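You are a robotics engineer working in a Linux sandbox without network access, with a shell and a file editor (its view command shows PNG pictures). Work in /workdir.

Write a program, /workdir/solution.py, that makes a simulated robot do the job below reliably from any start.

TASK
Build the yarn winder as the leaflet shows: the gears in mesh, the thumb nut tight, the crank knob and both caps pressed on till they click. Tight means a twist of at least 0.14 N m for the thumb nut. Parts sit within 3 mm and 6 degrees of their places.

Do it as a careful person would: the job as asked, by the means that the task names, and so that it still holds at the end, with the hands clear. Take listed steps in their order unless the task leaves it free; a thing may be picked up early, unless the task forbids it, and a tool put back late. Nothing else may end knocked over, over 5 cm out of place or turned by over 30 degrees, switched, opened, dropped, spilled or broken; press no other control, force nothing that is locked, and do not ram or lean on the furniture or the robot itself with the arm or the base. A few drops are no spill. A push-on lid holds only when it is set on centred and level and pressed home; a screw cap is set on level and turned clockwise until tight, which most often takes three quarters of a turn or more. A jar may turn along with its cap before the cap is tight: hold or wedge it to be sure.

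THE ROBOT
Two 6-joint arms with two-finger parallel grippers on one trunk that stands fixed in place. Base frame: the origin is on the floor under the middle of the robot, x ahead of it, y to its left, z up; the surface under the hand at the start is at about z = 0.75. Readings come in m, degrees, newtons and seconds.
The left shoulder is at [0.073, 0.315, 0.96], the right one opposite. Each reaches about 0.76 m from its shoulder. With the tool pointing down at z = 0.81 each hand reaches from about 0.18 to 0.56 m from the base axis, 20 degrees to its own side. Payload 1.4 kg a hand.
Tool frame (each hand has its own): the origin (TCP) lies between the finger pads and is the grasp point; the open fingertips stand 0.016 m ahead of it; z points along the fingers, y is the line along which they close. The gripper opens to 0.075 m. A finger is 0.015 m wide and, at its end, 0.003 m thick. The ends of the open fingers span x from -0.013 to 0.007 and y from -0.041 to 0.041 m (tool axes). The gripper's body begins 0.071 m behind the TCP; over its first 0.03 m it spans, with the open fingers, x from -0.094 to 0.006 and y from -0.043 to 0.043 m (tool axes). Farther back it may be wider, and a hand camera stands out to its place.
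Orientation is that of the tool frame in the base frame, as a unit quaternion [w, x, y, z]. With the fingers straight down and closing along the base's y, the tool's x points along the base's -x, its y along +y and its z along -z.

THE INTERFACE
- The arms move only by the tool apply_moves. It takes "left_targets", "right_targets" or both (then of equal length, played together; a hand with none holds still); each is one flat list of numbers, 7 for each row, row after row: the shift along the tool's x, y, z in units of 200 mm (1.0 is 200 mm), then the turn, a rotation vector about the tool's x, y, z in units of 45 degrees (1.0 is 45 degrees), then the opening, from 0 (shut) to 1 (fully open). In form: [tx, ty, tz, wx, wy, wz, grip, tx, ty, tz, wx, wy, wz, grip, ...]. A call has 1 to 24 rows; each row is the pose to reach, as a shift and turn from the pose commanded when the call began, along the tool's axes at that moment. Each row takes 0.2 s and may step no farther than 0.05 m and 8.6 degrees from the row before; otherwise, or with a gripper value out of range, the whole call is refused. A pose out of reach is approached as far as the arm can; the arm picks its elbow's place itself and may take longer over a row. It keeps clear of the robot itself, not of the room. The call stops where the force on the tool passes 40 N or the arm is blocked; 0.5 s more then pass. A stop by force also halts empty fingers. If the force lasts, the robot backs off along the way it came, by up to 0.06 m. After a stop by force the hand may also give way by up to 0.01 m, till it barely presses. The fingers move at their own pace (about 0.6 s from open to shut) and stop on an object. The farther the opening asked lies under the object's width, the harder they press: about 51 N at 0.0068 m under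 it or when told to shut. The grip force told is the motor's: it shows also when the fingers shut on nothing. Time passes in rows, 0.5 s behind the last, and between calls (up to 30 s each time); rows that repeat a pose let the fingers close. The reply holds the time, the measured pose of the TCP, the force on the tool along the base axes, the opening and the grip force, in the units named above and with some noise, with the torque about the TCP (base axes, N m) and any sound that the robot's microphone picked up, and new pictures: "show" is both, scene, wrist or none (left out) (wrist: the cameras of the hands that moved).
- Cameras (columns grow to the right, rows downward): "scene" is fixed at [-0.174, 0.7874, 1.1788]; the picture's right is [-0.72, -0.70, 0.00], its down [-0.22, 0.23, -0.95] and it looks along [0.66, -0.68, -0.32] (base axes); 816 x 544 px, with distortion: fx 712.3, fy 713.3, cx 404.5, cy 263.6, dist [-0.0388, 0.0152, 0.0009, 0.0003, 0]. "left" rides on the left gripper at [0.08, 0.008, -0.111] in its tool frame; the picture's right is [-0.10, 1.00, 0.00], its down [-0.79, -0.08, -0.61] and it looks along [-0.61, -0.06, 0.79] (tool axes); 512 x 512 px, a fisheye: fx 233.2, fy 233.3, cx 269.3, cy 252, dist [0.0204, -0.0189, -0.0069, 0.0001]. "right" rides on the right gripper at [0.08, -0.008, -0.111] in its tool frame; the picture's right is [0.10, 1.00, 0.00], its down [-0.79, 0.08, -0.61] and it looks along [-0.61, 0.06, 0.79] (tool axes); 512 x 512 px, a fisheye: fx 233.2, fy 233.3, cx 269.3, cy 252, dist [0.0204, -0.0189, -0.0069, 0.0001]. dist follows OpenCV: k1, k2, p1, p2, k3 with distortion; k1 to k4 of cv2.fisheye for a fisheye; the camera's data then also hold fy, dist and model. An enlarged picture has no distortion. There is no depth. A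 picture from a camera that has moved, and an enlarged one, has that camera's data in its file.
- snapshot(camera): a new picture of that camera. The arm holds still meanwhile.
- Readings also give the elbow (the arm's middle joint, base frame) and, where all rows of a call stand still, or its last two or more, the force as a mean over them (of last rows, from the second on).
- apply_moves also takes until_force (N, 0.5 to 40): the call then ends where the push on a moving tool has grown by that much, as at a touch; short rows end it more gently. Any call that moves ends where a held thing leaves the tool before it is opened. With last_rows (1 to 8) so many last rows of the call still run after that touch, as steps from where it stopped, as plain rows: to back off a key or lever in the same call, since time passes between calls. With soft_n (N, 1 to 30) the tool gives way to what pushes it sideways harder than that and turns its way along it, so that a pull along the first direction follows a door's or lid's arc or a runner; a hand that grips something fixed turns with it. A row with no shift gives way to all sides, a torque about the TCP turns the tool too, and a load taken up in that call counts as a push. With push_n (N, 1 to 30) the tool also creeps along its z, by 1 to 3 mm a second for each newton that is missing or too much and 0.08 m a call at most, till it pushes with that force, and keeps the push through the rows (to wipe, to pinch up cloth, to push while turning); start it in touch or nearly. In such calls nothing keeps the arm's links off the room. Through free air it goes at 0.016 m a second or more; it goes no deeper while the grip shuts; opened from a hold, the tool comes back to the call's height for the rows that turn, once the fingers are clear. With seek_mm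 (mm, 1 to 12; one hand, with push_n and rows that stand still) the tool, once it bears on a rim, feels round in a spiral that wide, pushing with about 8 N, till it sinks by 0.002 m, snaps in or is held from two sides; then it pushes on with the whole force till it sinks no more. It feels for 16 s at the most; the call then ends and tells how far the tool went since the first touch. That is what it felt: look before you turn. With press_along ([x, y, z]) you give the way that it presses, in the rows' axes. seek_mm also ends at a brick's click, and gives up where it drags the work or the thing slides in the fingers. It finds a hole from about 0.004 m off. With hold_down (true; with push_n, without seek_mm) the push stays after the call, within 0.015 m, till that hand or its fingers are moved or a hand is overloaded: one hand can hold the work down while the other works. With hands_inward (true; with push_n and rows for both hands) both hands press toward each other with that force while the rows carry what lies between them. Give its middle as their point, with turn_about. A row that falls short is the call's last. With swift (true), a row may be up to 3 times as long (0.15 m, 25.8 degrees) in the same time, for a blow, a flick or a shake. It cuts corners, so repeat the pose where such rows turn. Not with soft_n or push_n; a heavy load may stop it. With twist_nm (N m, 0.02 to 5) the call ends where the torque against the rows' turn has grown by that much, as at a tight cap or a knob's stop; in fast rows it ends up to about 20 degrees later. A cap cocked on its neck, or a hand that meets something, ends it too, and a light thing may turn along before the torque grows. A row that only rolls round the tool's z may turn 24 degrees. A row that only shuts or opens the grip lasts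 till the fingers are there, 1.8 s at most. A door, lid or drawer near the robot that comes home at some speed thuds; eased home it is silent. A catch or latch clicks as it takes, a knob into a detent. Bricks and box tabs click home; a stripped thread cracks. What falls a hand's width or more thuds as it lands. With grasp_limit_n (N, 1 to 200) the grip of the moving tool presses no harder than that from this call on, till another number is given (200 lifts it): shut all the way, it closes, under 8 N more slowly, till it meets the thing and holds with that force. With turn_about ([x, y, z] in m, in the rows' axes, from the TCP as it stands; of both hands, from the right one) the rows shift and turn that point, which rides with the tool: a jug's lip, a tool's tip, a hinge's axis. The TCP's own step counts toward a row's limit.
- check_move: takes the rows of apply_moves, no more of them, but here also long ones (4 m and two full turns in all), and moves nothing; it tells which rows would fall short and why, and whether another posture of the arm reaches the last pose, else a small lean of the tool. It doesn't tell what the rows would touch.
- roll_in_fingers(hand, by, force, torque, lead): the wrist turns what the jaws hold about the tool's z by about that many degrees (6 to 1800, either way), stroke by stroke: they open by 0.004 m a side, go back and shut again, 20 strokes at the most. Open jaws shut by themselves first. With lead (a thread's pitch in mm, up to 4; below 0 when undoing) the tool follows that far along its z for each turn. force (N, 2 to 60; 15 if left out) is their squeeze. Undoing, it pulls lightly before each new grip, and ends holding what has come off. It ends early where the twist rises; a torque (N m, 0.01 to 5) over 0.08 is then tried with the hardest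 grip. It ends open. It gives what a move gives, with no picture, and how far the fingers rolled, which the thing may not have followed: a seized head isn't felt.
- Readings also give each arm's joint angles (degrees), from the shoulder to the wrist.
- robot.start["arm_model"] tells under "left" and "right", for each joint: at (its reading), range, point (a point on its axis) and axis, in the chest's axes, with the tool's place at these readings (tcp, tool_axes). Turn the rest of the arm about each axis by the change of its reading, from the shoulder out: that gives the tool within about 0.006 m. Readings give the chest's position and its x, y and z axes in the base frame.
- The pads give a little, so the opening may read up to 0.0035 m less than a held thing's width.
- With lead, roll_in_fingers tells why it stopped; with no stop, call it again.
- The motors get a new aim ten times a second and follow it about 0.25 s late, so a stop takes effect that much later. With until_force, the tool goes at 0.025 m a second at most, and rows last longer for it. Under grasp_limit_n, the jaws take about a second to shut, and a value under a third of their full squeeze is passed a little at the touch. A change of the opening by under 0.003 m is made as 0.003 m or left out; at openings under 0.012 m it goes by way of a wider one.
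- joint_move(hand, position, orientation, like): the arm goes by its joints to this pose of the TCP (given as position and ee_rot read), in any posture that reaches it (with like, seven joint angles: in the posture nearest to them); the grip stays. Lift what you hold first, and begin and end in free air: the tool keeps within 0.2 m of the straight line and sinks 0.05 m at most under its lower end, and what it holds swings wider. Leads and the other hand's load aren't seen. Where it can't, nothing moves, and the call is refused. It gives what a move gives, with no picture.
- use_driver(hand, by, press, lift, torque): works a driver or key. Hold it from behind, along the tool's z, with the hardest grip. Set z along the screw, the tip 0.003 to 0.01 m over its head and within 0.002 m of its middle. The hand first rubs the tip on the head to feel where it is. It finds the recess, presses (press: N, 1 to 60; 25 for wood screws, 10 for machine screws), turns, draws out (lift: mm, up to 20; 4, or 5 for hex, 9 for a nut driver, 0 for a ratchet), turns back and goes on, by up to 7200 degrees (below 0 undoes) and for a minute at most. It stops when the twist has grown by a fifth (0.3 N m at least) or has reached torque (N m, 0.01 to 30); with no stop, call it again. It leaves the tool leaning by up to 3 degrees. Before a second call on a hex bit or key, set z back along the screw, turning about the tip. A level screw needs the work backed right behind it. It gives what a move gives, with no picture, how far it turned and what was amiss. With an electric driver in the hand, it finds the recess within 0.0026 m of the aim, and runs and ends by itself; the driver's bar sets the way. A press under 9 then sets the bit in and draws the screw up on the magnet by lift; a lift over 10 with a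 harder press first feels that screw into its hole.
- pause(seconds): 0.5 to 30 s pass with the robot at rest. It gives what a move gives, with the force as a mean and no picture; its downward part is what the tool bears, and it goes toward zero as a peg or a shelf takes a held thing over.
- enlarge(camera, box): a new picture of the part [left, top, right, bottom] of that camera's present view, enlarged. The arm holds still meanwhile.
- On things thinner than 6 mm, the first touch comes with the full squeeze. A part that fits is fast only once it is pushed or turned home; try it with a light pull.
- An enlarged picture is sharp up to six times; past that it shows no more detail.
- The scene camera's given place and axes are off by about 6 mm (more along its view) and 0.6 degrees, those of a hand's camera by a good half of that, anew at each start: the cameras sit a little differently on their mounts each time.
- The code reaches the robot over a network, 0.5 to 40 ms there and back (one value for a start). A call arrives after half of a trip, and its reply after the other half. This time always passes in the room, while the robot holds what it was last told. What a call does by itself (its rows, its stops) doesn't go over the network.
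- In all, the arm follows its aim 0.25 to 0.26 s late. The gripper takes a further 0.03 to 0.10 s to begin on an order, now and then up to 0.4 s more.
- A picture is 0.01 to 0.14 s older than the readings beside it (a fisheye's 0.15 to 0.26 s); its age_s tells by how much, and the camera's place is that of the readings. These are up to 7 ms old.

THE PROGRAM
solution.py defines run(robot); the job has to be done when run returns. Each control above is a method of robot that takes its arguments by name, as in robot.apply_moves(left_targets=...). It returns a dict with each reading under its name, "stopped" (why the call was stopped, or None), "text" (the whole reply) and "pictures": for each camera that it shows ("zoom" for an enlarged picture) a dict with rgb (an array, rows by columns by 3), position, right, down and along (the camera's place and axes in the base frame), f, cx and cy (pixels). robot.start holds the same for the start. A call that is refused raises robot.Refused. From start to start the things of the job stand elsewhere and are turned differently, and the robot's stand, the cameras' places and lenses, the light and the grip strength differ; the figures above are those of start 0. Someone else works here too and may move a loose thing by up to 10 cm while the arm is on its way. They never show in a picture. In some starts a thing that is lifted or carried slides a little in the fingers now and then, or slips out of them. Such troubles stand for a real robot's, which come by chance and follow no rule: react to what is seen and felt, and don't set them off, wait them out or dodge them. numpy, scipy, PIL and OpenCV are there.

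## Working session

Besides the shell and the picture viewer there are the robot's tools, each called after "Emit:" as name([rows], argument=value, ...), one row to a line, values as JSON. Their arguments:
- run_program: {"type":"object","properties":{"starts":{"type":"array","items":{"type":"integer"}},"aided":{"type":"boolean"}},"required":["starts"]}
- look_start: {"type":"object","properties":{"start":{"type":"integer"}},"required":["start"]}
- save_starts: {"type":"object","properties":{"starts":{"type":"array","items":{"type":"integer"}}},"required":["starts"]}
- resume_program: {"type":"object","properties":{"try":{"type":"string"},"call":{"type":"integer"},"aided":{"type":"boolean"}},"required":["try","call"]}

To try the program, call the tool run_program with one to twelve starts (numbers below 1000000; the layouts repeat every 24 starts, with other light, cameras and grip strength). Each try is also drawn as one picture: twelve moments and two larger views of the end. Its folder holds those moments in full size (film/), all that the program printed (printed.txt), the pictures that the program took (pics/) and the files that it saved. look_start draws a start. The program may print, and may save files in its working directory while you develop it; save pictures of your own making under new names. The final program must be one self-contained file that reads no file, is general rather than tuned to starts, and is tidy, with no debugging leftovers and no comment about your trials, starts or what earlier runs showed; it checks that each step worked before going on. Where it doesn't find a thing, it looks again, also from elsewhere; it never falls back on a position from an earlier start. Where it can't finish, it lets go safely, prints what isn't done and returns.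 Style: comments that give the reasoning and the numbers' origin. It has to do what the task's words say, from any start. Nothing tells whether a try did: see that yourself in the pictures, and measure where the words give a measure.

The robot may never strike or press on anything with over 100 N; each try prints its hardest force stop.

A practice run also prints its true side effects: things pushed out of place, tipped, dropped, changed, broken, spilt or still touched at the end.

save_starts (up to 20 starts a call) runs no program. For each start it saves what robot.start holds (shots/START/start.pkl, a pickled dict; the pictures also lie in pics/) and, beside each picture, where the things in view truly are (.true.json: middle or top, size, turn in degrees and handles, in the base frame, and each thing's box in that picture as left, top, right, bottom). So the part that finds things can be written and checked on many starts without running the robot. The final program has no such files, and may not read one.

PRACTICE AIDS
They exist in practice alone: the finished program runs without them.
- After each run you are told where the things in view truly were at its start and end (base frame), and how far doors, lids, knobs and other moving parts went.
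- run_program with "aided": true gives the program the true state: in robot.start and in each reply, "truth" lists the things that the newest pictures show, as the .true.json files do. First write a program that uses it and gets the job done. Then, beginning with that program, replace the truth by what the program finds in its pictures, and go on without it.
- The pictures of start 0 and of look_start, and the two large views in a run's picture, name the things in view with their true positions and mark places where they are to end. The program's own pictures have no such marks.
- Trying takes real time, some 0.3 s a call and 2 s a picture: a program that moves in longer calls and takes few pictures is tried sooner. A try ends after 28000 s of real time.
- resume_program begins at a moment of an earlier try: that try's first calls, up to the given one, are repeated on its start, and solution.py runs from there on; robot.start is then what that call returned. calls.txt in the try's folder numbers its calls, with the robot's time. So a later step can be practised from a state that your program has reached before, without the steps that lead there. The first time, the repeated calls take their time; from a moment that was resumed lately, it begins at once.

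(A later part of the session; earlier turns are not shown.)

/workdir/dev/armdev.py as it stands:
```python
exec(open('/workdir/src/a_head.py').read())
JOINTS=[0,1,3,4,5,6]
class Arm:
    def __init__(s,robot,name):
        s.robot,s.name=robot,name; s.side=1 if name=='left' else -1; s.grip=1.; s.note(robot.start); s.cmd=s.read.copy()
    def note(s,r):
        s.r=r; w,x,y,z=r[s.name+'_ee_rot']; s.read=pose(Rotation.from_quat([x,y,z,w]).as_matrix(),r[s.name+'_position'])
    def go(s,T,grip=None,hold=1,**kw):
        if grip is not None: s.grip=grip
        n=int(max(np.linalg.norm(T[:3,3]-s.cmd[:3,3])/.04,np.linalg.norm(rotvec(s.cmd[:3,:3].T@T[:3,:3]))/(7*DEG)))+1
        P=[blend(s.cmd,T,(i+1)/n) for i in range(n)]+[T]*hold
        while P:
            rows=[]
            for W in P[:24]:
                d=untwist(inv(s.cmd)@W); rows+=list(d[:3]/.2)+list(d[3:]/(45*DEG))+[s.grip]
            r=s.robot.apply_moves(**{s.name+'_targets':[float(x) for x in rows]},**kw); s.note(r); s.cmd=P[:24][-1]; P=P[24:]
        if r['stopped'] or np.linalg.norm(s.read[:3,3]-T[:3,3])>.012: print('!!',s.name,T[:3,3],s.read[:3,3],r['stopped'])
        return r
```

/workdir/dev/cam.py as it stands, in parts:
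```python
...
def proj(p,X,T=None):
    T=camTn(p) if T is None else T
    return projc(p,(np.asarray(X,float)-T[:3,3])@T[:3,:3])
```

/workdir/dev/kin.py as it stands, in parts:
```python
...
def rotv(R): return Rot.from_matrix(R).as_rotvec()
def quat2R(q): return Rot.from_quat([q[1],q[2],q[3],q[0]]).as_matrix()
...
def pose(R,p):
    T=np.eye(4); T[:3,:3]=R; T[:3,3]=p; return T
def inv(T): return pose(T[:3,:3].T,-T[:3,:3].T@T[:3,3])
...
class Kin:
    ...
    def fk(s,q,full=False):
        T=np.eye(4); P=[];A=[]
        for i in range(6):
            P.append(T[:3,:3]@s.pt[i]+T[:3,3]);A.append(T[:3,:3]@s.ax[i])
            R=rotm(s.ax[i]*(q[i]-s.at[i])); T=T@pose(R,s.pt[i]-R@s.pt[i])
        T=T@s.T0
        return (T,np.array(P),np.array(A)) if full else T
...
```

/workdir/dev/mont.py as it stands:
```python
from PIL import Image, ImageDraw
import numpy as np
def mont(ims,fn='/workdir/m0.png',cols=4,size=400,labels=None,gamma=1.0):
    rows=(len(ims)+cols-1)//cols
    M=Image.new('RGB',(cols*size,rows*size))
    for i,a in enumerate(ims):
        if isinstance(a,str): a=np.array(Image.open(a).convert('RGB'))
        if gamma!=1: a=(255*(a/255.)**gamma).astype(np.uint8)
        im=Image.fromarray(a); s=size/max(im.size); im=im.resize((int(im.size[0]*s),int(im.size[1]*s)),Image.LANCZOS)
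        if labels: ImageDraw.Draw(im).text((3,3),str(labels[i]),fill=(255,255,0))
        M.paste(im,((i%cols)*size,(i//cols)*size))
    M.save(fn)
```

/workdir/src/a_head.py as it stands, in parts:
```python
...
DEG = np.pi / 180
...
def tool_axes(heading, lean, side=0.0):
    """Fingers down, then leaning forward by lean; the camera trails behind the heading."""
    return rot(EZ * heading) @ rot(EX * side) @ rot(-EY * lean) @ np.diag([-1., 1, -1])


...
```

```bash
cd /workdir && cat lst.py; python3 lst.py | head -60; cat dev/t3.py; cat shots/3/pics/000_scene.true.json | head -c 2500; ls runs/005_start3 runs/005_start3/pics | head -80
```

```text
import json,glob,pickle
for s in range(24):
    d={}
    for c in ['scene','left','right']:
        for t in json.load(open(f'shots/{s}/pics/000_{c}.true.json'))['things']:
            d[t['name']]=t
    st=pickle.load(open(f'shots/{s}/start.pkl','rb'))
    print('==',s,st['left_position'],st['right_position'],st['pictures']['scene']['position'])
    for n in sorted(d):
        t=d[n]; print('   ',n,t['centre'],t['size'],t['yaw'],t['tilt'],t['foot_top_z'])
== 0 [0.1972, 0.5173, 0.9749] [0.3005, -0.3916, 0.9949] [-0.174   0.7874  1.1788]
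    axle cap [0.425, 0.47, 0.764] [0.018, 0.018, 0.013] -125.0 0 [0.758, 0.771]
    cone board [0.474, -0.175, 0.762] [0.2, 0.25, 0.024] -90.0 0 [0.75, 0.774]
    cone cap [0.408, -0.07, 0.763] [0.028, 0.028, 0.013] -102.0 33 [0.749, 0.777]
    crank knob [0.352, 0.313, 0.768] [0.02, 0.02, 0.043] -5.0 86 [0.756, 0.779]
    gear board [0.453, 0.395, 0.754] [0.2, 0.25, 0.008] -95.0 0 [0.75, 0.758]
    large gear [0.529, 0.48, 0.77] [0.094, 0.094, 0.024] 134.0 0 [0.758, 0.782]
    medium gear [0.443, 0.336, 0.767] [0.054, 0.054, 0.018] -95.0 0 [0.758, 0.776]
    short yarn guide [0.569, -0.245, 0.794] [0.012, 0.019, 0.064] -90.0 0 [0.762, 0.826]
    small gear [0.526, 0.311, 0.779] [0.034, 0.034, 0.042] 89.0 0 [0.758, 0.8]
    tall yarn guide [0.569, -0.185, 0.814] [0.012, 0.019, 0.104] -90.0 0 [0.762, 0.866]
    thumb nut [0.424, 0.405, 0.765] [0.028, 0.028, 0.014] 128.0 0 [0.758, 0.772]
    winding cone [0.616, -0.018, 0.768] [0.042, 0.042, 0.085] -1.0 94 [0.741, 0.794]
    yarn plate [0.467, -0.271, 0.766] [0.09, 0.09, 0.016] -132.0 0 [0.758, 0.774]
    yarn winder base [0.45, 0.098, 0.827] [0.29, 0.11, 0.154] 152.0 0 [0.75, 0.904]
== 1 [0.3109, 0.1314, 0.9747] [0.2763, -0.4431, 1.0212] [0.055  0.1284 2.1424]
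    axle cap [0.357, 0.335, 0.764] [0.018, 0.018, 0.013] 44.0 0 [0.758, 0.771]
    cone board [0.475, -0.3, 0.762] [0.2, 0.25, 0.024] -98.0 0 [0.75, 0.774]
    cone cap [0.385, -0.237, 0.764] [0.028, 0.028, 0.013] -103.0 0 [0.758, 0.771]
    crank knob [0.356, 0.242, 0.768] [0.02, 0.02, 0.043] 8.0 86 [0.756, 0.779]
    gear board [0.455, 0.295, 0.754] [0.2, 0.25, 0.008] -90.0 0 [0.75, 0.758]
    large gear [0.548, 0.327, 0.77] [0.094, 0.094, 0.024] -38.0 0 [0.758, 0.782]
    medium gear [0.347, 0.173, 0.763] [0.054, 0.054, 0.018] -112.0 10 [0.749, 0.778]
    short yarn guide [0.559, -0.382, 0.794] [0.012, 0.019, 0.064] -98.0 0 [0.762, 0.826]
    small gear [0.522, 0.209, 0.779] [0.034, 0.034, 0.042] -90.0 0 [0.758, 0.8]
    tall yarn guide [0.567, -0.323, 0.814] [0.012, 0.019, 0.104] -98.0 0 [0.762, 0.866]
    thumb nut [0.442, 0.256, 0.765] [0.028, 0.028, 0.014] 14.0 0 [0.758, 0.772]
    winding cone [0.565, -0.236, 0.8] [0.042, 0.042, 0.085] -58.0 0 [0.758, 0.843]
    yarn plate [0.473, -0.356, 0.766] [0.09, 0.09, 0.016] -20.0 0 [0.758, 0.774]
    yarn winder base [0.471, 0.003, 0.827] [0.29, 0.11, 0.154] -98.0 0 [0.75, 0.904]
== 2 [0.285, 0.2754, 1.0169] [0.2715, -0.0132, 0.9747] [0.1329 0.0151 1.803 ]
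    axle cap [0.349, 0.389, 0.764] [0.018, 0.018, 0.013] -80.0 0 [0.758, 0.771]
    cone board [0.384, -0.195, 0.762] [0.2, 0.25, 0.024] -97.0 0 [0.75, 0.774]
    cone cap [0.273, -0.145, 0.764] [0.028, 0.028, 0.013] 84.0 0 [0.758, 0.771]
    crank knob [0.39, 0.281, 0.768] [0.02, 0.02, 0.043] -152.0 86 [0.756, 0.779]
    gear board [0.405, 0.345, 0.754] [0.2, 0.25, 0.008] -90.0 0 [0.75, 0.758]
    large gear [0.471, 0.421, 0.77] [0.094, 0.094, 0.024] -150.0 0 [0.758, 0.782]
    medium gear [0.291, 0.382, 0.767] [0.054, 0.054, 0.018] -88.0 0 [0.758, 0.776]
    short yarn guide [0.47, -0.276, 0.794] [0.012, 0.019, 0.064] -97.0 0 [0.762, 0.826]
    small gear [0.49, 0.28, 0.779] [0.034, 0.034, 0.042] -90.0 0 [0.758, 0.8]
    tall yarn guide [0.477, -0.217, 0.814] [0.012, 0.019, 0.104] -97.0 0 [0.762, 0.866]
    thumb nut [0.312, 0.46, 0.757] [0.028, 0.028, 0.014] 104.0 0 [0.75, 0.764]
    winding cone [0.477, -0.167, 0.8] [0.042, 0.042, 0.085] -168.0 0 [0.758, 0.843]
    yarn plate [0.377, -0.259, 0.766] [0.09, 0.09, 0.016] -49.0 0 [0.758, 0.774]
    yarn winder base [0.363, 0.124, 0.827] [0.29, 0.11, 0.154] -158.0 0 [0.75, 0.904]
    yarn winder leaflet [0.662, -0.018, 0.883] [0.42, 0.193, 0.265] -88.0 0 [0.75, 1.015]
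== 3 [0.258, 0.4688, 0.9732] [0.2636, -0.4568, 0.9925] [0.1999 0.027  1.8632]
    axle cap [0.439, 0.284, 0.764] [0.018, 0.018, 0.013] -9.0 0 [0.758, 0.771]
    cone board [0.507, -0.316, 0.762] [0.2, 0.25, 0.024] -90.0 0 [0.75, 0.774]
    cone cap [0.55, -0.323, 0.764] [0.028, 0.028, 0.013] -158.0 0 [0.758, 0.771]
    crank knob [0.393, 0.286, 0.768] [0.02, 0.02, 0.043] 40.0 86 [0.756, 0.779]
    gear board [0.505, 0.245, 0.754] [0.2, 0.25, 0.008] -90.0 0 [0.75, 0.758]
    large gear [0.567, 0.285, 0.77] [0.094, 0.094, 0.024] -90.0 0 [0.758, 0.782]
    medium gear [0.493, 0.164, 0.767] [0.054, 0.054, 0.018] -87.0 0 [0.758, 0.776]
    short yarn guide [0.602, -0.386, 0.794] [0.012, 0.019, 0.064] -90.0 0 [0.762, 0.826]
    small gear [0.427, 0.173, 0.779] [0.034, 0.034, 0.042] 89.0 0 [0.758, 0.8]
    tall yarn guide [0.602, -0.326, 0.814] [0.012, 0.019, 0.104] -90.0 0 [0.762, 0.866]
    thumb nut [0.419, 0.336, 0.765] [0.028, 0.028, 0.014] 3.0 0 [0.758, 0.772]
    winding cone [0.592, -0.26, 0.8] [0.042, 0.042, 0.085] -36.0 0 [0.758, 0.843]
    yarn plate [0.439, -0.412, 0.766] [0.09, 0.09, 0.016] 43.0 0 [0.758, 0.774]
from ba import *
s,log=pickle.load(open('runs/005_start3/log.pkl','rb'))
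mk=dict(base=base,b1=board,b2=board)
Tc,To,G=pickle.load(open('dev/ba1.pkl','rb'))
G['base'].update(h2=29,wh=3,H=20)
V=[View(l['pic']) for l in log]
items=[(i,v,o) for i,v in enumerate(V) for o in mk]+[(i,View(z),o) for i,l in enumerate(log) for n,z in l['zooms'].items() for o in mk if (n=='base' and z['f']>250) or (o=='base' and n in('ax1','ax2','top','slots'))]
fo={'b1':np.array([1,1,0,0,0,1]),'b2':np.array([1,1,0,0,0,1])}
st,C,col=ba(items,Tc,To,mk,G,[('base','H'),('base','cr')],fo,[4,3,3],blk=lambda o:['base'])
st,C,col=ba(items,Tc,To,mk,G,[('base',k) for k in G['base']]+[('b1','h'),('b2','h')],fo,[2,2,2,1.5,1.5,1.5,1,1,1,1],blk=lambda o:['base'])
for o in G: print(o,{k:round(float(v),2) for k,v in G[o].items()},To[o][:3,3].round(4))
pickle.dump((Tc,To,G),open('dev/ba2.pkl','wb'))

for h in ('left','right'):
    k=Kin(s,h); rows=[];Y=[];W=[]
    for i,l in enumerate(log):
        if l['hand']!=h: continue
        r=l['r']; M=pose(quat2R(r[h+'_ee_rot']),r[h+'_position']); q=np.radians(np.array(r[h+'_joint angles'])[J])
        F,P,A=k.fk(q,True); Cr=V[i].read; E=inv(Cr)@Tc[i]; y=np.r_[E[:3,3],rotv(E[:3,:3])]
        R=Cr[:3,:3]; Jq=np.r_[R.T@np.cross(A,Cr[:3,3]-P).T,R.T@A.T]
        # gravity torque: masses at link centres
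        ms=[(1.0,(P[1]+P[2])/2,2),(1.0,(P[2]+P[3])/2,3),(.4,P[4],4),(.9,(P[5]+F[:3,3])/2*.5+P[5]*.5,6)]
        tau=np.array([sum(np.cross(p-P[j],[0,0,-9.8*m])@A[j] for m,p,n in ms if j<n) for j in range(6)])
        Jw=np.c_[np.r_[R.T,np.zeros((3,3))],np.r_[R.T@np.cross(np.eye(3),Cr[:3,3]-P[0]).T,R.T]]
        rows.append(np.c_[Jq,np.eye(6),Jq[:,1:5]*tau[1:5],Jw]); Y.append(y)
        c=col['c',i]; W.append(np.linalg.inv(np.linalg.cholesky(C[c:c+6,c:c+6]*.25+np.diag([2e-4]*3+[1e-3]*3)**2)))
    for name,pr in [('offs',[.05]*6+[.003]*3+[.006]*3+[1e-9]*4+[.002]*3+[1e-9,1e-9,.01]),('flex',[.05]*6+[.003]*3+[.006]*3+[.01]*4+[.002]*3+[1e-9,1e-9,.01]),('all',[.05]*6+[.003]*3+[.006]*3+[.01]*4+[.005]*3+[.01]*3)]:
        A_=np.vstack([w@r for w,r in zip(W,rows)]+[np.diag(1/np.array(pr))]); b=np.concatenate([w@y for w,y in zip(W,Y)]+[np.zeros(len(pr))])
        x=np.linalg.lstsq(A_,b,rcond=None)[0]; res=np.array([y-r@x for r,y in zip(rows,Y)])*([1e3]*3+[57.3]*3)
        print(h,name,'chi',np.sqrt(np.mean((A_@x-b)**2)).round(2),'rms',res.std(0).round(2),'\n  q',np.degrees(x[:6]).round(2),'cam',(x[6:9]*1e3).round(1),np.degrees(x[9:12]).round(2),'flex',np.degrees(x[12:16]).round(2),'w',(x[16:19]*1e3).round(1),np.degrees(x[19:]).round(2))
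{"time_s": 0.0, "things": [{"name": "yarn winder base", "centre": [0.506, -0.036, 0.827], "size": [0.29, 0.11, 0.154], "yaw": -53.0, "tilt": 0, "foot_top_z": [0.75, 0.904], "box": [336, 169, 477, 315]}, {"name": "large gear", "centre": [0.567, 0.285, 0.77], "size": [0.094, 0.094, 0.024], "yaw": -90.0, "tilt": 0, "foot_top_z": [0.758, 0.782], "box": [206, 216, 257, 267]}, {"name": "medium gear", "centre": [0.493, 0.164, 0.767], "size": [0.054, 0.054, 0.018], "yaw": -87.0, "tilt": 0, "foot_top_z": [0.758, 0.776], "box": [287, 253, 317, 282]}, {"name": "small gear", "centre": [0.427, 0.173, 0.779], "size": [0.034, 0.034, 0.042], "yaw": 89.0, "tilt": 0, "foot_top_z": [0.758, 0.8], "box": [294, 293, 312, 313]}, {"name": "yarn plate", "centre": [0.439, -0.412, 0.766], "size": [0.09, 0.09, 0.016], "yaw": 43.0, "tilt": 0, "foot_top_z": [0.758, 0.774], "box": [588, 214, 636, 260]}, {"name": "winding cone", "centre": [0.592, -0.26, 0.8], "size": [0.042, 0.042, 0.085], "yaw": -36.0, "tilt": 0, "foot_top_z": [0.758, 0.843], "box": [503, 151, 530, 187]}, {"name": "tall yarn guide", "centre": [0.602, -0.326, 0.814], "size": [0.012, 0.019, 0.104], "yaw": -90.0, "tilt": 0, "foot_top_z": [0.762, 0.866], "box": [544, 139, 561, 166]}, {"name": "short yarn guide", "centre": [0.602, -0.386, 0.794], "size": [0.012, 0.019, 0.064], "yaw": -90.0, "tilt": 0, "foot_top_z": [0.762, 0.826], "box": [574, 143, 587, 161]}, {"name": "thumb nut", "centre": [0.419, 0.336, 0.765], "size": [0.028, 0.028, 0.014], "yaw": 3.0, "tilt": 0, "foot_top_z": [0.758, 0.772], "box": [205, 316, 222, 332]}, {"name": "axle cap", "centre": [0.439, 0.284, 0.764], "size": [0.018, 0.018, 0.013], "yaw": -9.0, "tilt": 0, "foot_top_z": [0.758, 0.771], "box": [236, 303, 247, 314]}, {"name": "crank knob", "centre": [0.393, 0.286,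 0.768], "size": [0.02, 0.02, 0.043], "yaw": 40.0, "tilt": 86, "foot_top_z": [0.756, 0.779], "box": [231, 322, 254, 343]}, {"name": "cone cap", "centre": [0.55, -0.323, 0.764], "size": [0.028, 0.028, 0.013], "yaw": -158.0, "tilt": 0, "foot_top_z": [0.758, 0.771], "box": [544, 182, 560, 198]}, {"name": "cone board", "centre": [0.507, -0.316, 0.762], "size": [0.2, 0.25, 0.024], "yaw": -90.0, "tilt": 0, "foot_top_z": [0.75, 0.774], "box": [486, 143, 622, 287]}, {"name": "gear board", "centre": [0.505, 0.245, 0.754], "size": [0.2, 0.25, 0.008], "yaw": -90.0, "tilt": 0, "foot_top_z": [0.75, 0.758], "box": [197, 198, 323, 348]}]}runs/005_start3:
calls.txt
film
film.png
log.pkl
pics
printed.txt
solution.py

runs/005_start3/pics:
000_left.json
000_left.png
000_right.json
000_right.png
000_scene.json
000_scene.png
003_left.json
003_left.png
006_left.json
006_left.png
007_zoom.json
007_zoom.png
008_zoom.json
008_zoom.png
009_zoom.json
009_zoom.png
013_left.json
013_left.png
016_left.json
016_left.png
017_zoom.json
017_zoom.png
018_zoom.json
018_zoom.png
019_zoom.json
019_zoom.png
023_left.json
023_left.png
026_left.json
026_left.png
027_zoom.json
027_zoom.png
030_left.json
030_left.png
034_left.json
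034_left.png
035_zoom.json
035_zoom.png
038_left.json
038_left.png
041_left.json
041_left.png
042_zoom.json
042_zoom.png
043_zoom.json
043_zoom.png
047_left.json
047_left.png
050_left.json
050_left.png
051_zoom.json
051_zoom.png
052_zoom.json
052_zoom.png
056_left.json
056_left.png
059_left.json
059_left.png
060_zoom.json
060_zoom.png
063_left.json
063_left.png
064_zoom.json
064_zoom.png
065_zoom.json
065_zoom.png
066_zoom.json
066_zoom.png
067_zoom.json
067_zoom.pngTraceback (most recent call last):
  File "/workdir/lst.py", line 8, in <module>
    print('==',s,st['left_position'],st['right_position'],st['pictures']['scene']['position'])
    ~~~~~^^^^^^^^^^^^^^^^^^^^^^^^^^^^^^^^^^^^^^^^^^^^^^^^^^^^^^^^^^^^^^^^^^^^^^^^^^^^^^^^^^^^^
BrokenPipeError: [Errno 32] Broken pipe
```

View /workdir/start0/pics/000_scene.png

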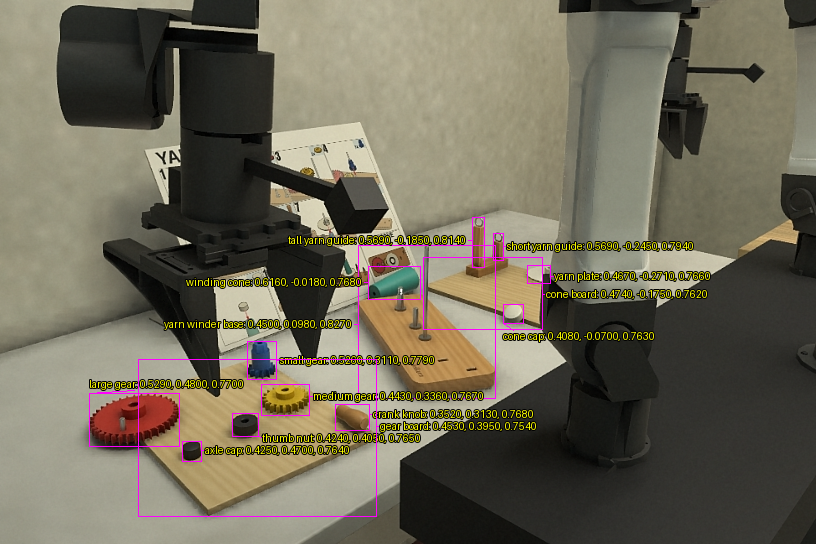

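```bash
cd /workdir && cat > dev/v1.py <<'E'
import sys; sys.path.insert(0,'dev')
from mont import *; import pickle
s,log,fing=pickle.load(open('runs/006_start0/log.pkl','rb'))
mont([l['pic']['rgb'] for l in log[:6]]+[f['pic']['rgb'] for f in fing[:3]],cols=3,size=512,gamma=.7)
print(s['arm_model']['left']); print(s.keys()); print(s['text'][:1500] if 'text' in s else '')
E
python3 dev/v1.py
```

```text
{'at': [-49.53, 2.47, 0.0, 103.39, 74.22, 91.14, -49.24], 'range': [[-148.0, 173.0], [-88.0, 118.0], [0.0, 0.0], [2.0, 175.0], [-88.0, 88.0], [2.0, 178.0], [-118.0, 118.0]], 'point': [[0.06, 0.3, -0.0409], [0.073, 0.3152, 0.0], [0.073, 0.3152, 0.0], [0.0804, 0.3238, 0.2638], [0.244, 0.5156, 0.2545], [0.2696, 0.5456, 0.1805], [0.2433, 0.516, 0.1452]], 'axis': [[0.0, 0.0, -1.0], [-0.7607, 0.6491, 0.0], [0.0, 0.0, 0.0], [-0.7607, 0.6491, 0.0], [-0.7607, 0.6491, 0.0], [0.6491, 0.7607, -0.0014], [0.0161, -0.0118, 0.9998]], 'slides': [False, False, False, False, False, False, False], 'tcp': [0.1972, 0.5173, 0.015], 'tool_axes': [[-0.9999, -0.005, 0.016], [-0.0048, 0.9999, 0.0119], [-0.0161, 0.0118, -0.9998]]}
dict_keys(['stopped', 'text', 'time', 'left_position', 'left_ee_rot', 'left_wrist_force', 'left_ft_torque', 'left_opening', 'left_gripper_force', 'left_joint angles', 'left_elbow', 'right_position', 'right_ee_rot', 'right_wrist_force', 'right_ft_torque', 'right_opening', 'right_gripper_force', 'right_joint angles', 'right_elbow', 'chest position', 'chest axes', 'pictures', 'arm_model'])
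time: 0.0
left_position: [0.1972, 0.5173, 0.9749]
left_ee_rot: [-0.008, -0.003, 1.0, 0.006]
left_wrist_force: [0.2, 1.1, -0.9]
left_ft_torque: [-0.01, 0.02, 0.01]
left_opening: 0.075
left_gripper_force: 0.1
left_joint angles: [-49.5, 2.5, 0.0, 103.4, 74.2, 91.1, -49.2]
left_elbow: [0.0801, 0.3239, 1.2238]
right_position: [0.3005, -0.3916, 0.9949]
right_ee_rot: [-0.004, 0.0, 1.0, -0.003]
right_wrist_force: [0.0, -0.5, -0.5]
right_ft_torque: [-0.01, 0.01, 0.01]
right_opening: 0.075
right_gripper_force: 0.1
right_joint angles: [-17.5, 6.2, 0.0, 94.7, 79.4, 90.5, -17.5]
right_elbow: [0.1058, -0.315, 1.2221]
chest position: [0.0001, 0.0001, 0.9599]
chest axes: [[1.0, 0.0, 0.0], [0.0, 1.0, 0.0], [0.0, 0.0, 1.0]]
```

View /workdir/m0.png

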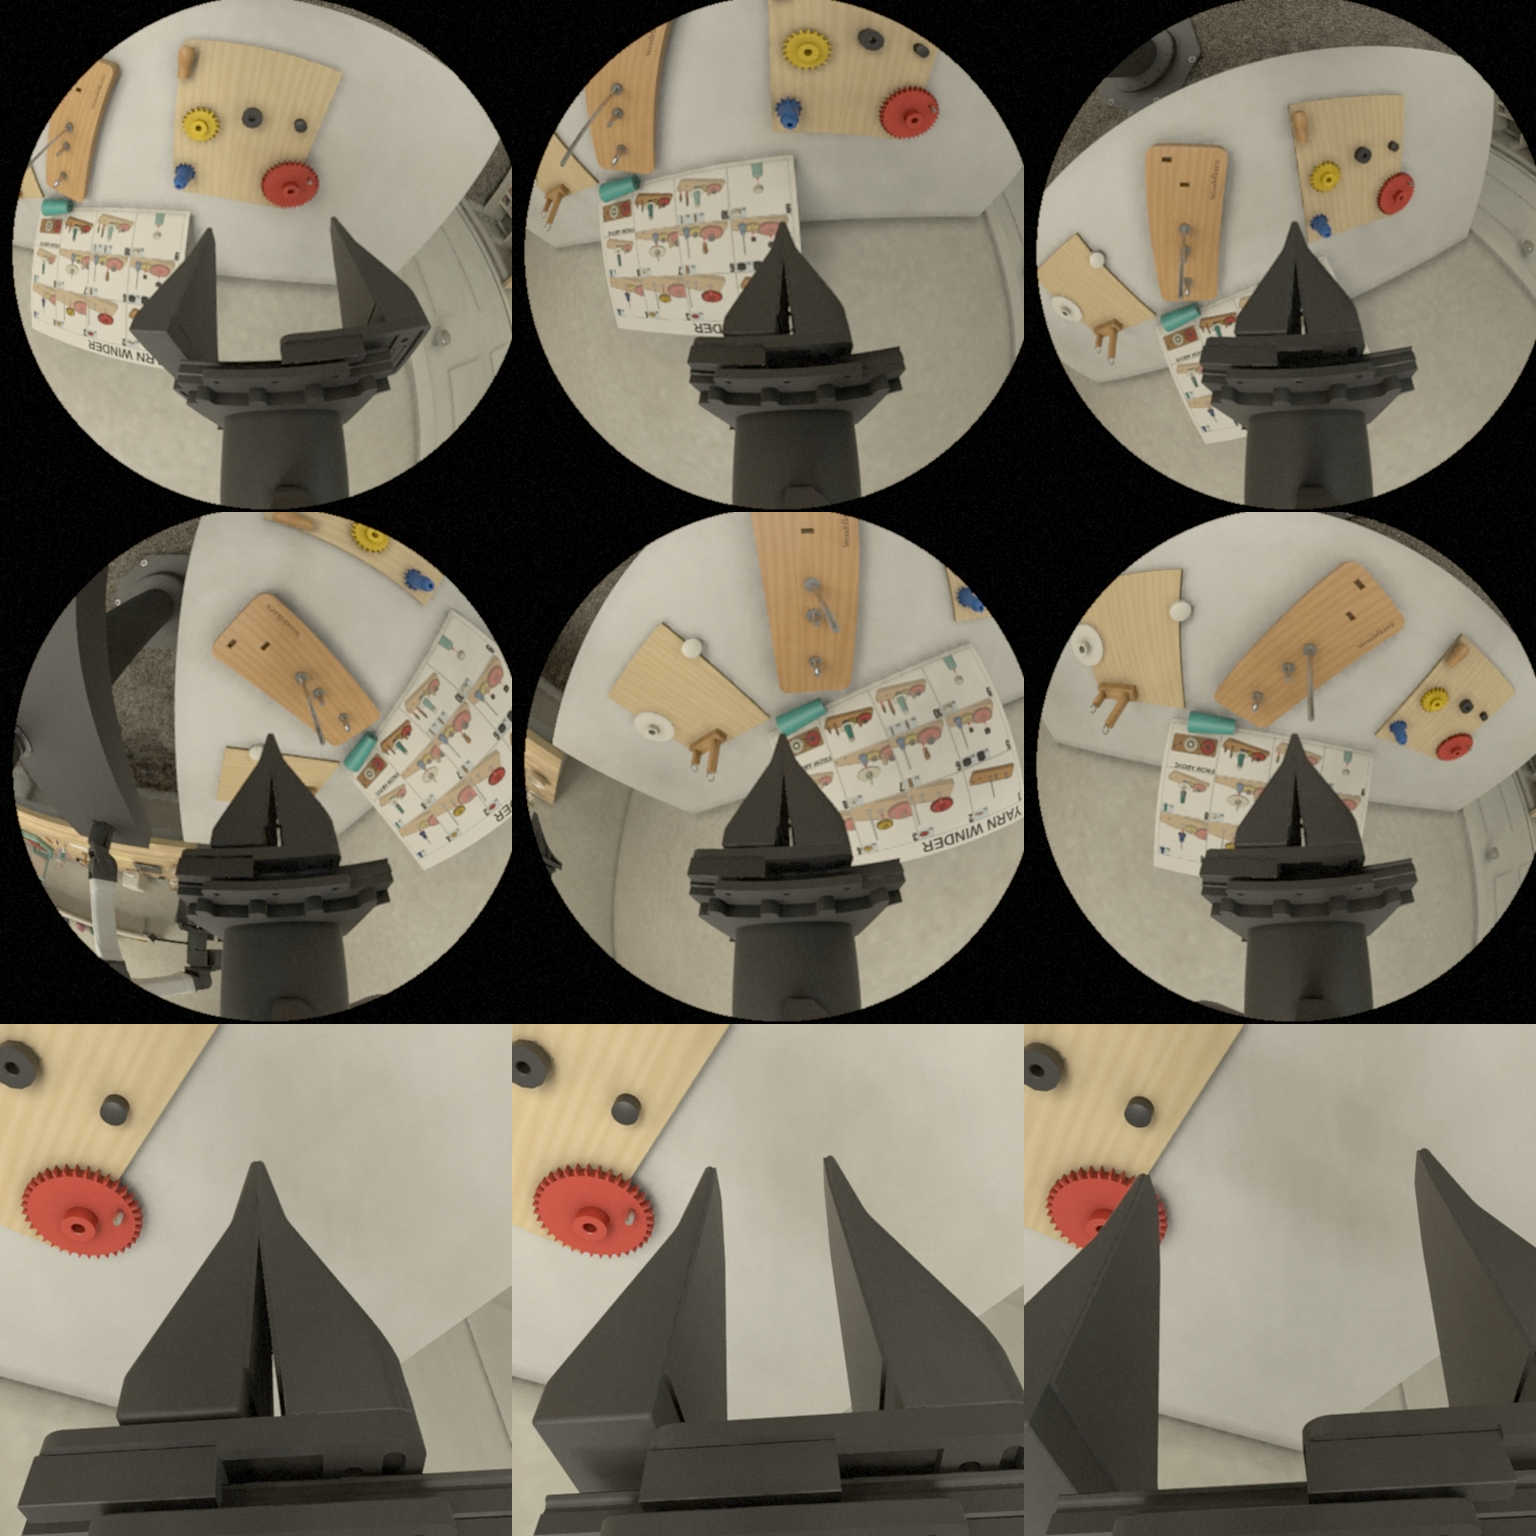

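```bash
cd /workdir && cat > dev/truth.py <<'E'
import json,numpy as np
def truth(s):
    d={}
    for c in ['scene','left','right']:
        for t in json.load(open(f'/workdir/shots/{s%24}/pics/000_{c}.true.json'))['things']: d[t['name']]=t
    return d
E
cat > dev/v2.py <<'E'
import sys; sys.path.insert(0,'dev')
from truth import *
L=np.array([.06,.3]);R=np.array([.06,-.3])
for s in range(24):
    d=truth(s); b=d['yarn winder base']; y=np.radians(b['yaw']); M=np.array([[np.cos(y),-np.sin(y)],[np.sin(y),np.cos(y)]])
    o=f"{s:2d} base {b['centre'][0]:.2f},{b['centre'][1]:5.2f},{b['yaw']:5.0f} "
    for n,p in dict(thr=(-88,0),sp=(23,0),s1=(92,0),s2=(127,25)).items():
        P=np.array(b['centre'][:2])+M@p/1000; o+=f"{n} {np.linalg.norm(P-L)*100:.0f}/{np.linalg.norm(P-R)*100:.0f} "
    for n in ('winding cone','tall yarn guide','crank knob','large gear'):
        if n in d:
            t=d[n]; P=np.array(t['centre'][:2]); o+=f"| {n.split()[-1]} {np.linalg.norm(P-L)*100:.0f}/{np.linalg.norm(P-R)*100:.0f} "+(f"y{t['yaw']:.0f}" if t['tilt']>60 else '')
    print(o)
E
python3 dev/v2.py
```

```text
 0 base 0.45, 0.10,  152 thr 53/59 sp 42/55 s1 35/54 s2 31/51 | cone 64/62 y-1| guide 70/52 | knob 29/68 y-5| gear 50/91 
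 1 base 0.47, 0.00,  -98 thr 47/58 sp 52/49 s1 56/45 s2 60/45 | cone 74/51 | guide 80/51 | knob 30/62 y8| gear 49/79 
 2 base 0.36, 0.12, -158 thr 41/60 sp 34/50 s1 30/45 s2 31/40 | cone 63/44 | guide 66/43 | knob 33/67 y-152| gear 43/83 
 3 base 0.51,-0.04,  -53 thr 47/52 sp 58/52 s1 65/54 s2 69/57 | cone 77/53 | guide 83/54 | knob 33/67 y40| gear 51/77 
 4 base 0.48,-0.16,   20 thr 59/36 sp 63/47 s1 66/54 s2 66/57 | cone 91/59 y60| guide 89/53 | knob 48/52 y-136| gear 52/70 
 5 base 0.42, 0.14,   -1 thr 31/52 sp 41/59 s1 48/63 s2 50/67 | cone 66/51 | guide 71/48 | knob 29/68 y180| gear 51/89 
 6 base 0.52, 0.14,   91 thr 52/57 sp 48/65 s1 46/70 s2 43/71 | cone 59/48 | guide 66/44 | knob 27/60 y12| gear 40/84 
 7 base 0.47, 0.08,  130 thr 55/56 sp 44/56 s1 38/57 s2 34/55 | cone 69/62 y136| guide 74/54 | knob 34/65 y4| gear 51/88 
 8 base 0.45, 0.11,  174 thr 52/63 sp 41/56 s1 35/52 s2 33/48 | cone 62/49 | guide 71/51 | knob 31/70 y158| gear 48/88 
 9 base 0.45, 0.09,  -22 thr 36/52 sp 47/56 s1 54/59 s2 57/63 | cone 78/45 y4| guide 68/50 | knob 46/74 y-135| gear 51/92 
10 base 0.52,-0.05, -164 thr 63/61 sp 56/50 s1 53/43 s2 53/39 | cone 75/52 | guide 83/55 | knob 36/59 | gear 50/81 
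11 base 0.32, 0.13, -171 thr 38/56 sp 29/49 s1 25/45 s2 25/41 | cone 53/48 y-178| guide 65/42 | knob 24/65 y76| gear 38/82 
12 base 0.45, 0.12,  -89 thr 40/64 sp 45/56 s1 48/51 s2 52/51 | cone 59/49 | guide 68/47 | knob 35/73 y-177| gear 45/89 
13 base 0.46,-0.05, -107 thr 50/54 sp 54/46 s1 58/41 s2 62/41 | cone 81/63 y-128| guide 83/54 | knob 38/62 | gear 47/76 
14 base 0.49, 0.04,  153 thr 59/59 sp 48/54 s1 41/51 s2 38/48 | cone 58/47 y14| guide 76/54 | knob 38/64 y-179| gear 55/90 
15 base 0.49, 0.11,  -89 thr 44/66 sp 48/58 s1 51/53 s2 55/54 | cone 65/52 | guide 72/53 | knob 30/71 | gear 51/94 
16 base 0.47,-0.06,  147 thr 63/52 sp 52/46 s1 46/44 s2 43/41 | cone 74/51 | guide 83/53 | knob 44/64 y79| gear 55/86 
17 base 0.48,-0.05,  -87 thr 49/54 sp 57/48 s1 62/46 s2 66/47 | cone 80/57 y-88| guide 80/49 | knob 36/52 y167| gear 46/80 
18 base 0.49, 0.06,  111 thr 57/54 sp 48/57 s1 43/59 s2 39/59 | cone 70/52 | guide 75/50 | knob 30/58 y161| gear 49/87 
19 base 0.53, 0.02,  -87 thr 50/62 sp 56/56 s1 60/53 s2 64/54 | cone 72/50 | guide 75/47 | knob 33/57 y-44| gear 45/84 
20 base 0.39, 0.11,  -22 thr 30/51 sp 41/54 s1 47/57 s2 51/60 | cone 61/45 | guide 66/43 | knob 27/64 y32| gear 42/89 
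21 base 0.42, 0.12,  178 thr 48/61 sp 38/54 s1 32/50 s2 30/46 | cone 72/42 y-14| guide 63/48 | knob 27/69 | gear 43/89 
22 base 0.55,-0.01,  -93 thr 54/63 sp 59/56 s1 63/53 s2 67/54 | cone 83/62 y79| guide 81/52 | knob 51/68 y35| gear 47/78 
23 base 0.49,-0.11, -176 thr 66/56 sp 58/45 s1 54/39 s2 54/34 | cone 81/58 | guide 87/58 | knob 34/60 y173| gear 50/80 
```

```bash
cd /workdir && cat > dev/v3.py <<'E'
import sys; sys.path.insert(0,'dev')
from kin import *; import pickle
np.set_printoptions(precision=4,suppress=True)
s,log,fing=pickle.load(open('runs/006_start3/log.pkl','rb'))
for h in('left','right'):
    k=Kin(s,h)
    T,P,A=k.fk(np.radians([0,0,90,0,90,0]),True); print(T,P,A,sep='\n')
p=log[0]['pic']; print({k:v for k,v in p.items() if k!='rgb'}); print(log[0]['r']['text'])
for n in range(12):
    s,log,fing=pickle.load(open(f'runs/006_start{n}/log.pkl','rb'))
    for h in('left','right'):
        k=Kin(s,h); T,P,A=k.fk(np.radians([0,0,90,0,90,0]),True)
        C=[]
        for l in log:
            if l['hand']==h:
                p=l['pic']; r=l['r']; M=pose(quat2R(r[h+'_ee_rot']),r[h+'_position']); c=inv(M)@pose(np.array([p['right'],p['down'],p['along']]).T,p['position']); C.append(np.r_[c[:3,3]*1e3,np.degrees(rotv(c[:3,:3]))])
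        print(n,h[0],P[0],T[:3,3],np.mean(C,0).round(2),np.std(C,0).round(2))
E
python3 dev/v3.py
```

```text
[[-0.0001 -0.0001  1.      0.5653]
 [-0.      1.      0.0001  0.3001]
 [-1.     -0.     -0.0001  1.2399]
 [ 0.      0.      0.      1.    ]]
[[0.0601 0.3001 0.9191]
 [0.0801 0.3001 0.96  ]
 [0.0801 0.3001 1.224 ]
 [0.3251 0.3001 1.2839]
 [0.3991 0.3002 1.3235]
 [0.4344 0.3001 1.284 ]]
[[ 0.      0.     -1.    ]
 [-0.0001  1.      0.    ]
 [-0.0001  1.      0.    ]
 [-0.0001  1.     -0.    ]
 [ 0.      0.      1.    ]
 [-1.     -0.      0.0001]]
[[ 0.0002  0.      1.      0.5653]
 [-0.      1.     -0.     -0.3   ]
 [-1.     -0.      0.0002  1.2401]
 [ 0.      0.      0.      1.    ]]
[[ 0.0601 -0.2999  0.9191]
 [ 0.0801 -0.2999  0.96  ]
 [ 0.0801 -0.2999  1.224 ]
 [ 0.325  -0.2999  1.284 ]
 [ 0.3989 -0.2999  1.3235]
 [ 0.4343 -0.3     1.284 ]]
[[ 0.      0.      1.    ]
 [-0.      1.      0.    ]
 [-0.      1.      0.    ]
 [-0.      1.     -0.    ]
 [ 0.0001  0.     -1.    ]
 [ 1.     -0.      0.0001]]
{'position': array([0.3227, 0.4027, 1.0751]), 'right': array([-0.1687,  0.9856,  0.0137]), 'down': array([0.6638, 0.1034, 0.7407]), 'along': array([ 0.7286,  0.1341, -0.6717]), 'f': 233.2, 'cx': 269.3, 'cy': 252.0, 'fy': 233.3, 'dist': array([ 0.0204, -0.0189, -0.0069,  0.0001]), 'model': 'fisheye', 'age_s': 0.225}
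time: 5.2
left_position: [0.4195, 0.4212, 0.9803]
left_ee_rot: [0.088, -0.132, 0.987, 0.01]
left_wrist_force: [-0.5, 0.5, 0.1]
left_mean force: [-2.09, -0.5, -1.16]
left_ft_torque: [0.03, 0.0, -0.01]
left_opening: 0.0749
left_gripper_force: 0.1
left_joint angles: [-18.6, 24.5, 0.0, 73.7, 71.7, 89.2, -3.4]
left_elbow: [0.183, 0.341, 1.2001]
right_position: [0.2787, -0.4697, 1.0]
right_ee_rot: [0.039, 0.255, 0.966, -0.011]
right_wrist_force: [-0.3, -0.2, 0.5]
right_mean force: [-0.06, 0.37, -0.02]
right_ft_torque: [-0.01, 0.05, 0.01]
right_opening: 0.0749
right_gripper_force: 0.0
right_joint angles: [-36.9, 6.5, 0.0, 92.6, 76.4, 89.5, -7.3]
right_elbow: [0.1, -0.3299, 1.2221]
left joints allow a turn about the tool's z of: [120.0, -120.0]
chest position: [0.0001, 0.0001, 0.96]
chest axes: [[1.0, 0.0, 0.0], [0.0, 1.0, 0.0], [0.0, 0.0, 1.0]]
0 l [0.0601 0.3001 0.919 ] [0.5653 0.3001 1.2399] [  79.75    7.94 -110.76  -28.52  -31.38   91.74] [0.23 0.42 0.17 0.04 0.04 0.07]
0 r [ 0.0601 -0.2999  0.919 ] [ 0.5655 -0.2999  1.2399] [  80.73   -8.2  -111.08  -30.59  -27.71   81.08] [0.17 0.31 0.14 0.05 0.06 0.04]
1 l [0.06   0.2998 0.9192] [0.5653 0.2998 1.2402] [  80.56    8.91 -110.91  -28.44  -31.32   91.79] [0.55 0.32 0.24 0.05 0.06 0.04]
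1 r [ 0.06   -0.3002  0.9192] [ 0.5653 -0.3002  1.24  ] [  79.89   -8.36 -110.96  -30.58  -27.68   81.12] [0.29 0.32 0.16 0.03 0.03 0.04]
2 l [0.06   0.2999 0.919 ] [0.5652 0.2999 1.24  ] [  80.46    7.19 -110.89  -28.48  -31.27   91.71] [0.44 0.32 0.16 0.06 0.05 0.05]
2 r [ 0.06   -0.3001  0.919 ] [ 0.5653 -0.3001  1.2398] [  80.68   -7.34 -111.16  -30.63  -27.66   81.  ] [0.27 0.28 0.23 0.05 0.06 0.04]
3 l [0.0601 0.3001 0.9191] [0.5653 0.3001 1.2399] [  79.63    7.63 -110.71  -28.47  -31.34   91.7 ] [0.2  0.46 0.16 0.05 0.08 0.04]
3 r [ 0.0601 -0.2999  0.9191] [ 0.5653 -0.3     1.2401] [  80.87   -7.81 -111.11  -30.56  -27.7    80.98] [0.19 0.37 0.26 0.03 0.05 0.04]
4 l [0.06   0.2999 0.9191] [0.5653 0.3    1.2399] [  80.21    8.54 -110.18  -28.42  -31.39   91.75] [0.29 0.47 0.25 0.05 0.03 0.04]
4 r [ 0.06   -0.3001  0.9191] [ 0.5653 -0.3001  1.24  ] [  80.64   -8.64 -111.06  -30.55  -27.71   81.12] [0.31 0.46 0.18 0.05 0.08 0.04]
5 l [0.0602 0.3001 0.9191] [0.5655 0.3002 1.2399] [  79.58    8.12 -110.62  -28.46  -31.33   91.81] [0.23 0.52 0.18 0.06 0.05 0.05]
5 r [ 0.0602 -0.2999  0.9191] [ 0.5656 -0.2999  1.24  ] [  80.74   -8.29 -111.12  -30.58  -27.7    81.12] [0.15 0.32 0.29 0.02 0.07 0.03]
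6 l [0.0599 0.3001 0.9189] [0.5651 0.3    1.2399] [  79.83    8.32 -110.81  -28.38  -31.39   91.67] [0.27 0.35 0.22 0.06 0.05 0.1 ]
6 r [ 0.0599 -0.2999  0.9189] [ 0.5652 -0.2999  1.2398] [  80.37   -8.27 -111.02  -30.44  -27.66   81.02] [0.31 0.23 0.16 0.06 0.06 0.06]
7 l [0.0599 0.3    0.9191] [0.5652 0.3    1.2399] [  81.07    8.33 -111.02  -28.44  -31.28   91.76] [0.27 0.57 0.21 0.04 0.05 0.07]
7 r [ 0.0599 -0.3     0.9191] [ 0.5651 -0.3     1.24  ] [  79.69   -7.94 -110.75  -30.58  -27.66   81.1 ] [0.2  0.31 0.2  0.04 0.06 0.07]
8 l [0.0602 0.3001 0.9191] [0.5655 0.3001 1.2399] [  81.12    8.39 -111.06  -28.43  -31.38   91.74] [0.34 0.39 0.24 0.05 0.03 0.05]
8 r [ 0.0602 -0.2999  0.9191] [ 0.5655 -0.3     1.24  ] [  79.79   -7.8  -110.89  -30.56  -27.71   81.12] [0.11 0.36 0.2  0.05 0.03 0.01]
9 l [0.0601 0.3001 0.9191] [0.5654 0.3001 1.24  ] [  79.76    7.21 -110.81  -28.44  -31.35   91.88] [0.36 0.41 0.26 0.07 0.06 0.03]
9 r [ 0.0601 -0.2999  0.9191] [ 0.5654 -0.2999  1.2399] [  80.91   -7.82 -111.22  -30.61  -27.71   81.17] [0.3  0.42 0.24 0.06 0.08 0.04]
10 l [0.0598 0.3    0.919 ] [0.5651 0.3    1.2398] [  79.98    7.1  -110.94  -28.48  -31.37   91.83] [0.43 0.31 0.25 0.04 0.05 0.03]
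10 r [ 0.0598 -0.3     0.919 ] [ 0.5651 -0.3     1.2399] [  81.03   -7.66 -111.03  -30.62  -27.78   81.1 ] [0.2  0.3  0.14 0.06 0.05 0.03]
11 l [0.06   0.3    0.9192] [0.5653 0.3    1.2401] [  81.27    7.52 -111.3   -28.46  -31.27   91.7 ] [0.32 0.54 0.22 0.08 0.03 0.05]
11 r [ 0.06   -0.3     0.9192] [ 0.5653 -0.3     1.2401] [  79.91   -7.34 -111.    -30.6   -27.62   81.04] [0.41 0.29 0.22 0.04 0.04 0.05]
```

```bash
cd /workdir && cat > solution.py <<'E'
import sys,pickle
sys.path.insert(0,'/workdir/dev')
from armdev import *
def run(robot):
    A={n:Arm(robot,n) for n in('left','right')}; log=[]; fing=[]; side=[]
    def P(a,x,y,z,h,l,sd=0): return pose(tool_axes(a.side*h*DEG,l*DEG,a.side*sd*DEG),[x,a.side*y,z])
    for a in A.values(): a.go(P(a,.28,.47,1.0,30,5))
    for n,a in A.items():
        for k,p in enumerate([(.42,.42,.98,15,10),(.48,.30,.97,0,25),(.36,.24,.97,-10,0,20),(.36,.16,.97,-70,10),(.45,.06,.97,-30,15),(.40,.10,.97,20,15),(.44,.16,.96,-20,35,-15),(.33,.10,.97,-35,5)]):
            a.go(P(a,*p),grip=1. if k==0 else 0.,hold=2); 
            pic=robot.snapshot(camera=n)['pictures'][n]; log.append(dict(hand=n,r=a.r,pic=pic))
        a.go(P(a,.3,.5,.97,35,0))
        for g in (0,.4,1):
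            r=a.go(a.cmd,grip=g,hold=4)
            fing.append(dict(hand=n,r=r,pic=robot.enlarge(camera=n,box=[170,170,370,370])['pictures']['zoom']))
    L,R=A['left'],A['right']
    R.go(P(R,.36,.04,1.05,-75,68),grip=1,hold=2)
    for p,g in [((.33,.13,.95,0,0),0),((.33,.13,.95,0,0),1),((.33,.20,.94,-85,0),.3),((.36,.20,.94,55,0),.3),((.33,.18,.94,-45,0),.6)]:
        L.go(P(L,*p),grip=g,hold=5)
        pic=robot.snapshot(camera='right')['pictures']['right']
        import cam
        u=cam.proj(pic,L.read[:3,3]+[0,0,.01]); Z=[]
        for h,dz in ((45,0),(100,.06)):
            u=cam.proj(pic,L.read[:3,3]+[0,0,.01+dz])
            Z.append(robot.enlarge(camera='right',box=[int(u[0]-h),int(u[1]-h),int(u[0]+h),int(u[1]+h)])['pictures']['zoom'])
        side.append(dict(r=L.r,pic=pic,zooms=Z,own=robot.snapshot(camera='left')['pictures']['left']))
    pickle.dump((robot.start,log,fing),open('log.pkl','wb')); pickle.dump(side,open('side.pkl','wb'))
E
```

```text
(no output)
```

Emit:
run_program(starts=[17])

```text
start 17: the program ran to its end; ended at 82 s after 75 calls; force stops 0; side effects: none; picture: runs/007_start17/film.png
truly, at the start (base frame, m): yarn winder base middle [0.485, -0.049, 0.827], turned -87.0 degrees; large gear middle [0.512, 0.358, 0.768], turned 147.0 degrees; medium gear middle [0.479, 0.165, 0.767], turned 7.0 degrees; small gear middle [0.54, 0.18, 0.779], turned -90.0 degrees; yarn plate middle [0.407, -0.329, 0.766], turned 99.0 degrees; winding cone middle [0.629, -0.261, 0.768], turned -88.0 degrees; tall yarn guide middle [0.548, -0.333, 0.814], turned -86.0 degrees; short yarn guide middle [0.552, -0.393, 0.794], turned -86.0 degrees; thumb nut middle [0.355, 0.282, 0.765], turned 163.0 degrees; axle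 cap middle [0.362, 0.361, 0.759], turned 3.0 degrees; crank knob middle [0.373, 0.114, 0.76], turned 167.0 degrees; cone cap middle [0.317, -0.33, 0.761], turned -79.0 degrees; gear board middle [0.455, 0.245, 0.754], turned -90.0 degrees; cone board middle [0.453, -0.329, 0.762], turned -86.0 degrees
truly, at the end (base frame, m): yarn winder base middle [0.485, -0.049, 0.827], turned -87.0 degrees; large gear middle [0.512, 0.358, 0.768], turned 147.0 degrees; medium gear middle [0.479, 0.165, 0.767], turned 7.0 degrees; small gear middle [0.54, 0.18, 0.779], turned -90.0 degrees; yarn plate middle [0.407, -0.329, 0.766], turned 99.0 degrees; winding cone middle [0.629, -0.261, 0.768], turned -88.0 degrees; tall yarn guide middle [0.548, -0.333, 0.814], turned -86.0 degrees; short yarn guide middle [0.552, -0.393, 0.794], turned -86.0 degrees; thumb nut middle [0.355, 0.282, 0.765], turned 163.0 degrees; axle cap middle [0.362, 0.361, 0.759], turned 3.0 degrees; crank knob middle [0.373, 0.114, 0.76], turned 167.0 degrees; cone cap middle [0.317, -0.33, 0.761], turned -79.0 degrees; gear board middle [0.455, 0.245, 0.754], turned -90.0 degrees; yarn winder leaflet middle [0.708, 0.036, 0.883], turned -89.0 degrees; cone board middle [0.453, -0.329, 0.762], turned -86.0 degrees
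```

```bash
cd /workdir && cat > dev/v1.py <<'E'
import sys; sys.path.insert(0,'dev')
from mont import *; import pickle
S=pickle.load(open('runs/007_start17/side.pkl','rb'))
mont([s['zooms'][0]['rgb'] for s in S[:4]]+[s['zooms'][1]['rgb'] for s in S[:4]],cols=4,size=450,gamma=.6)
E
python3 dev/v1.py
```

```text
(no output)
```

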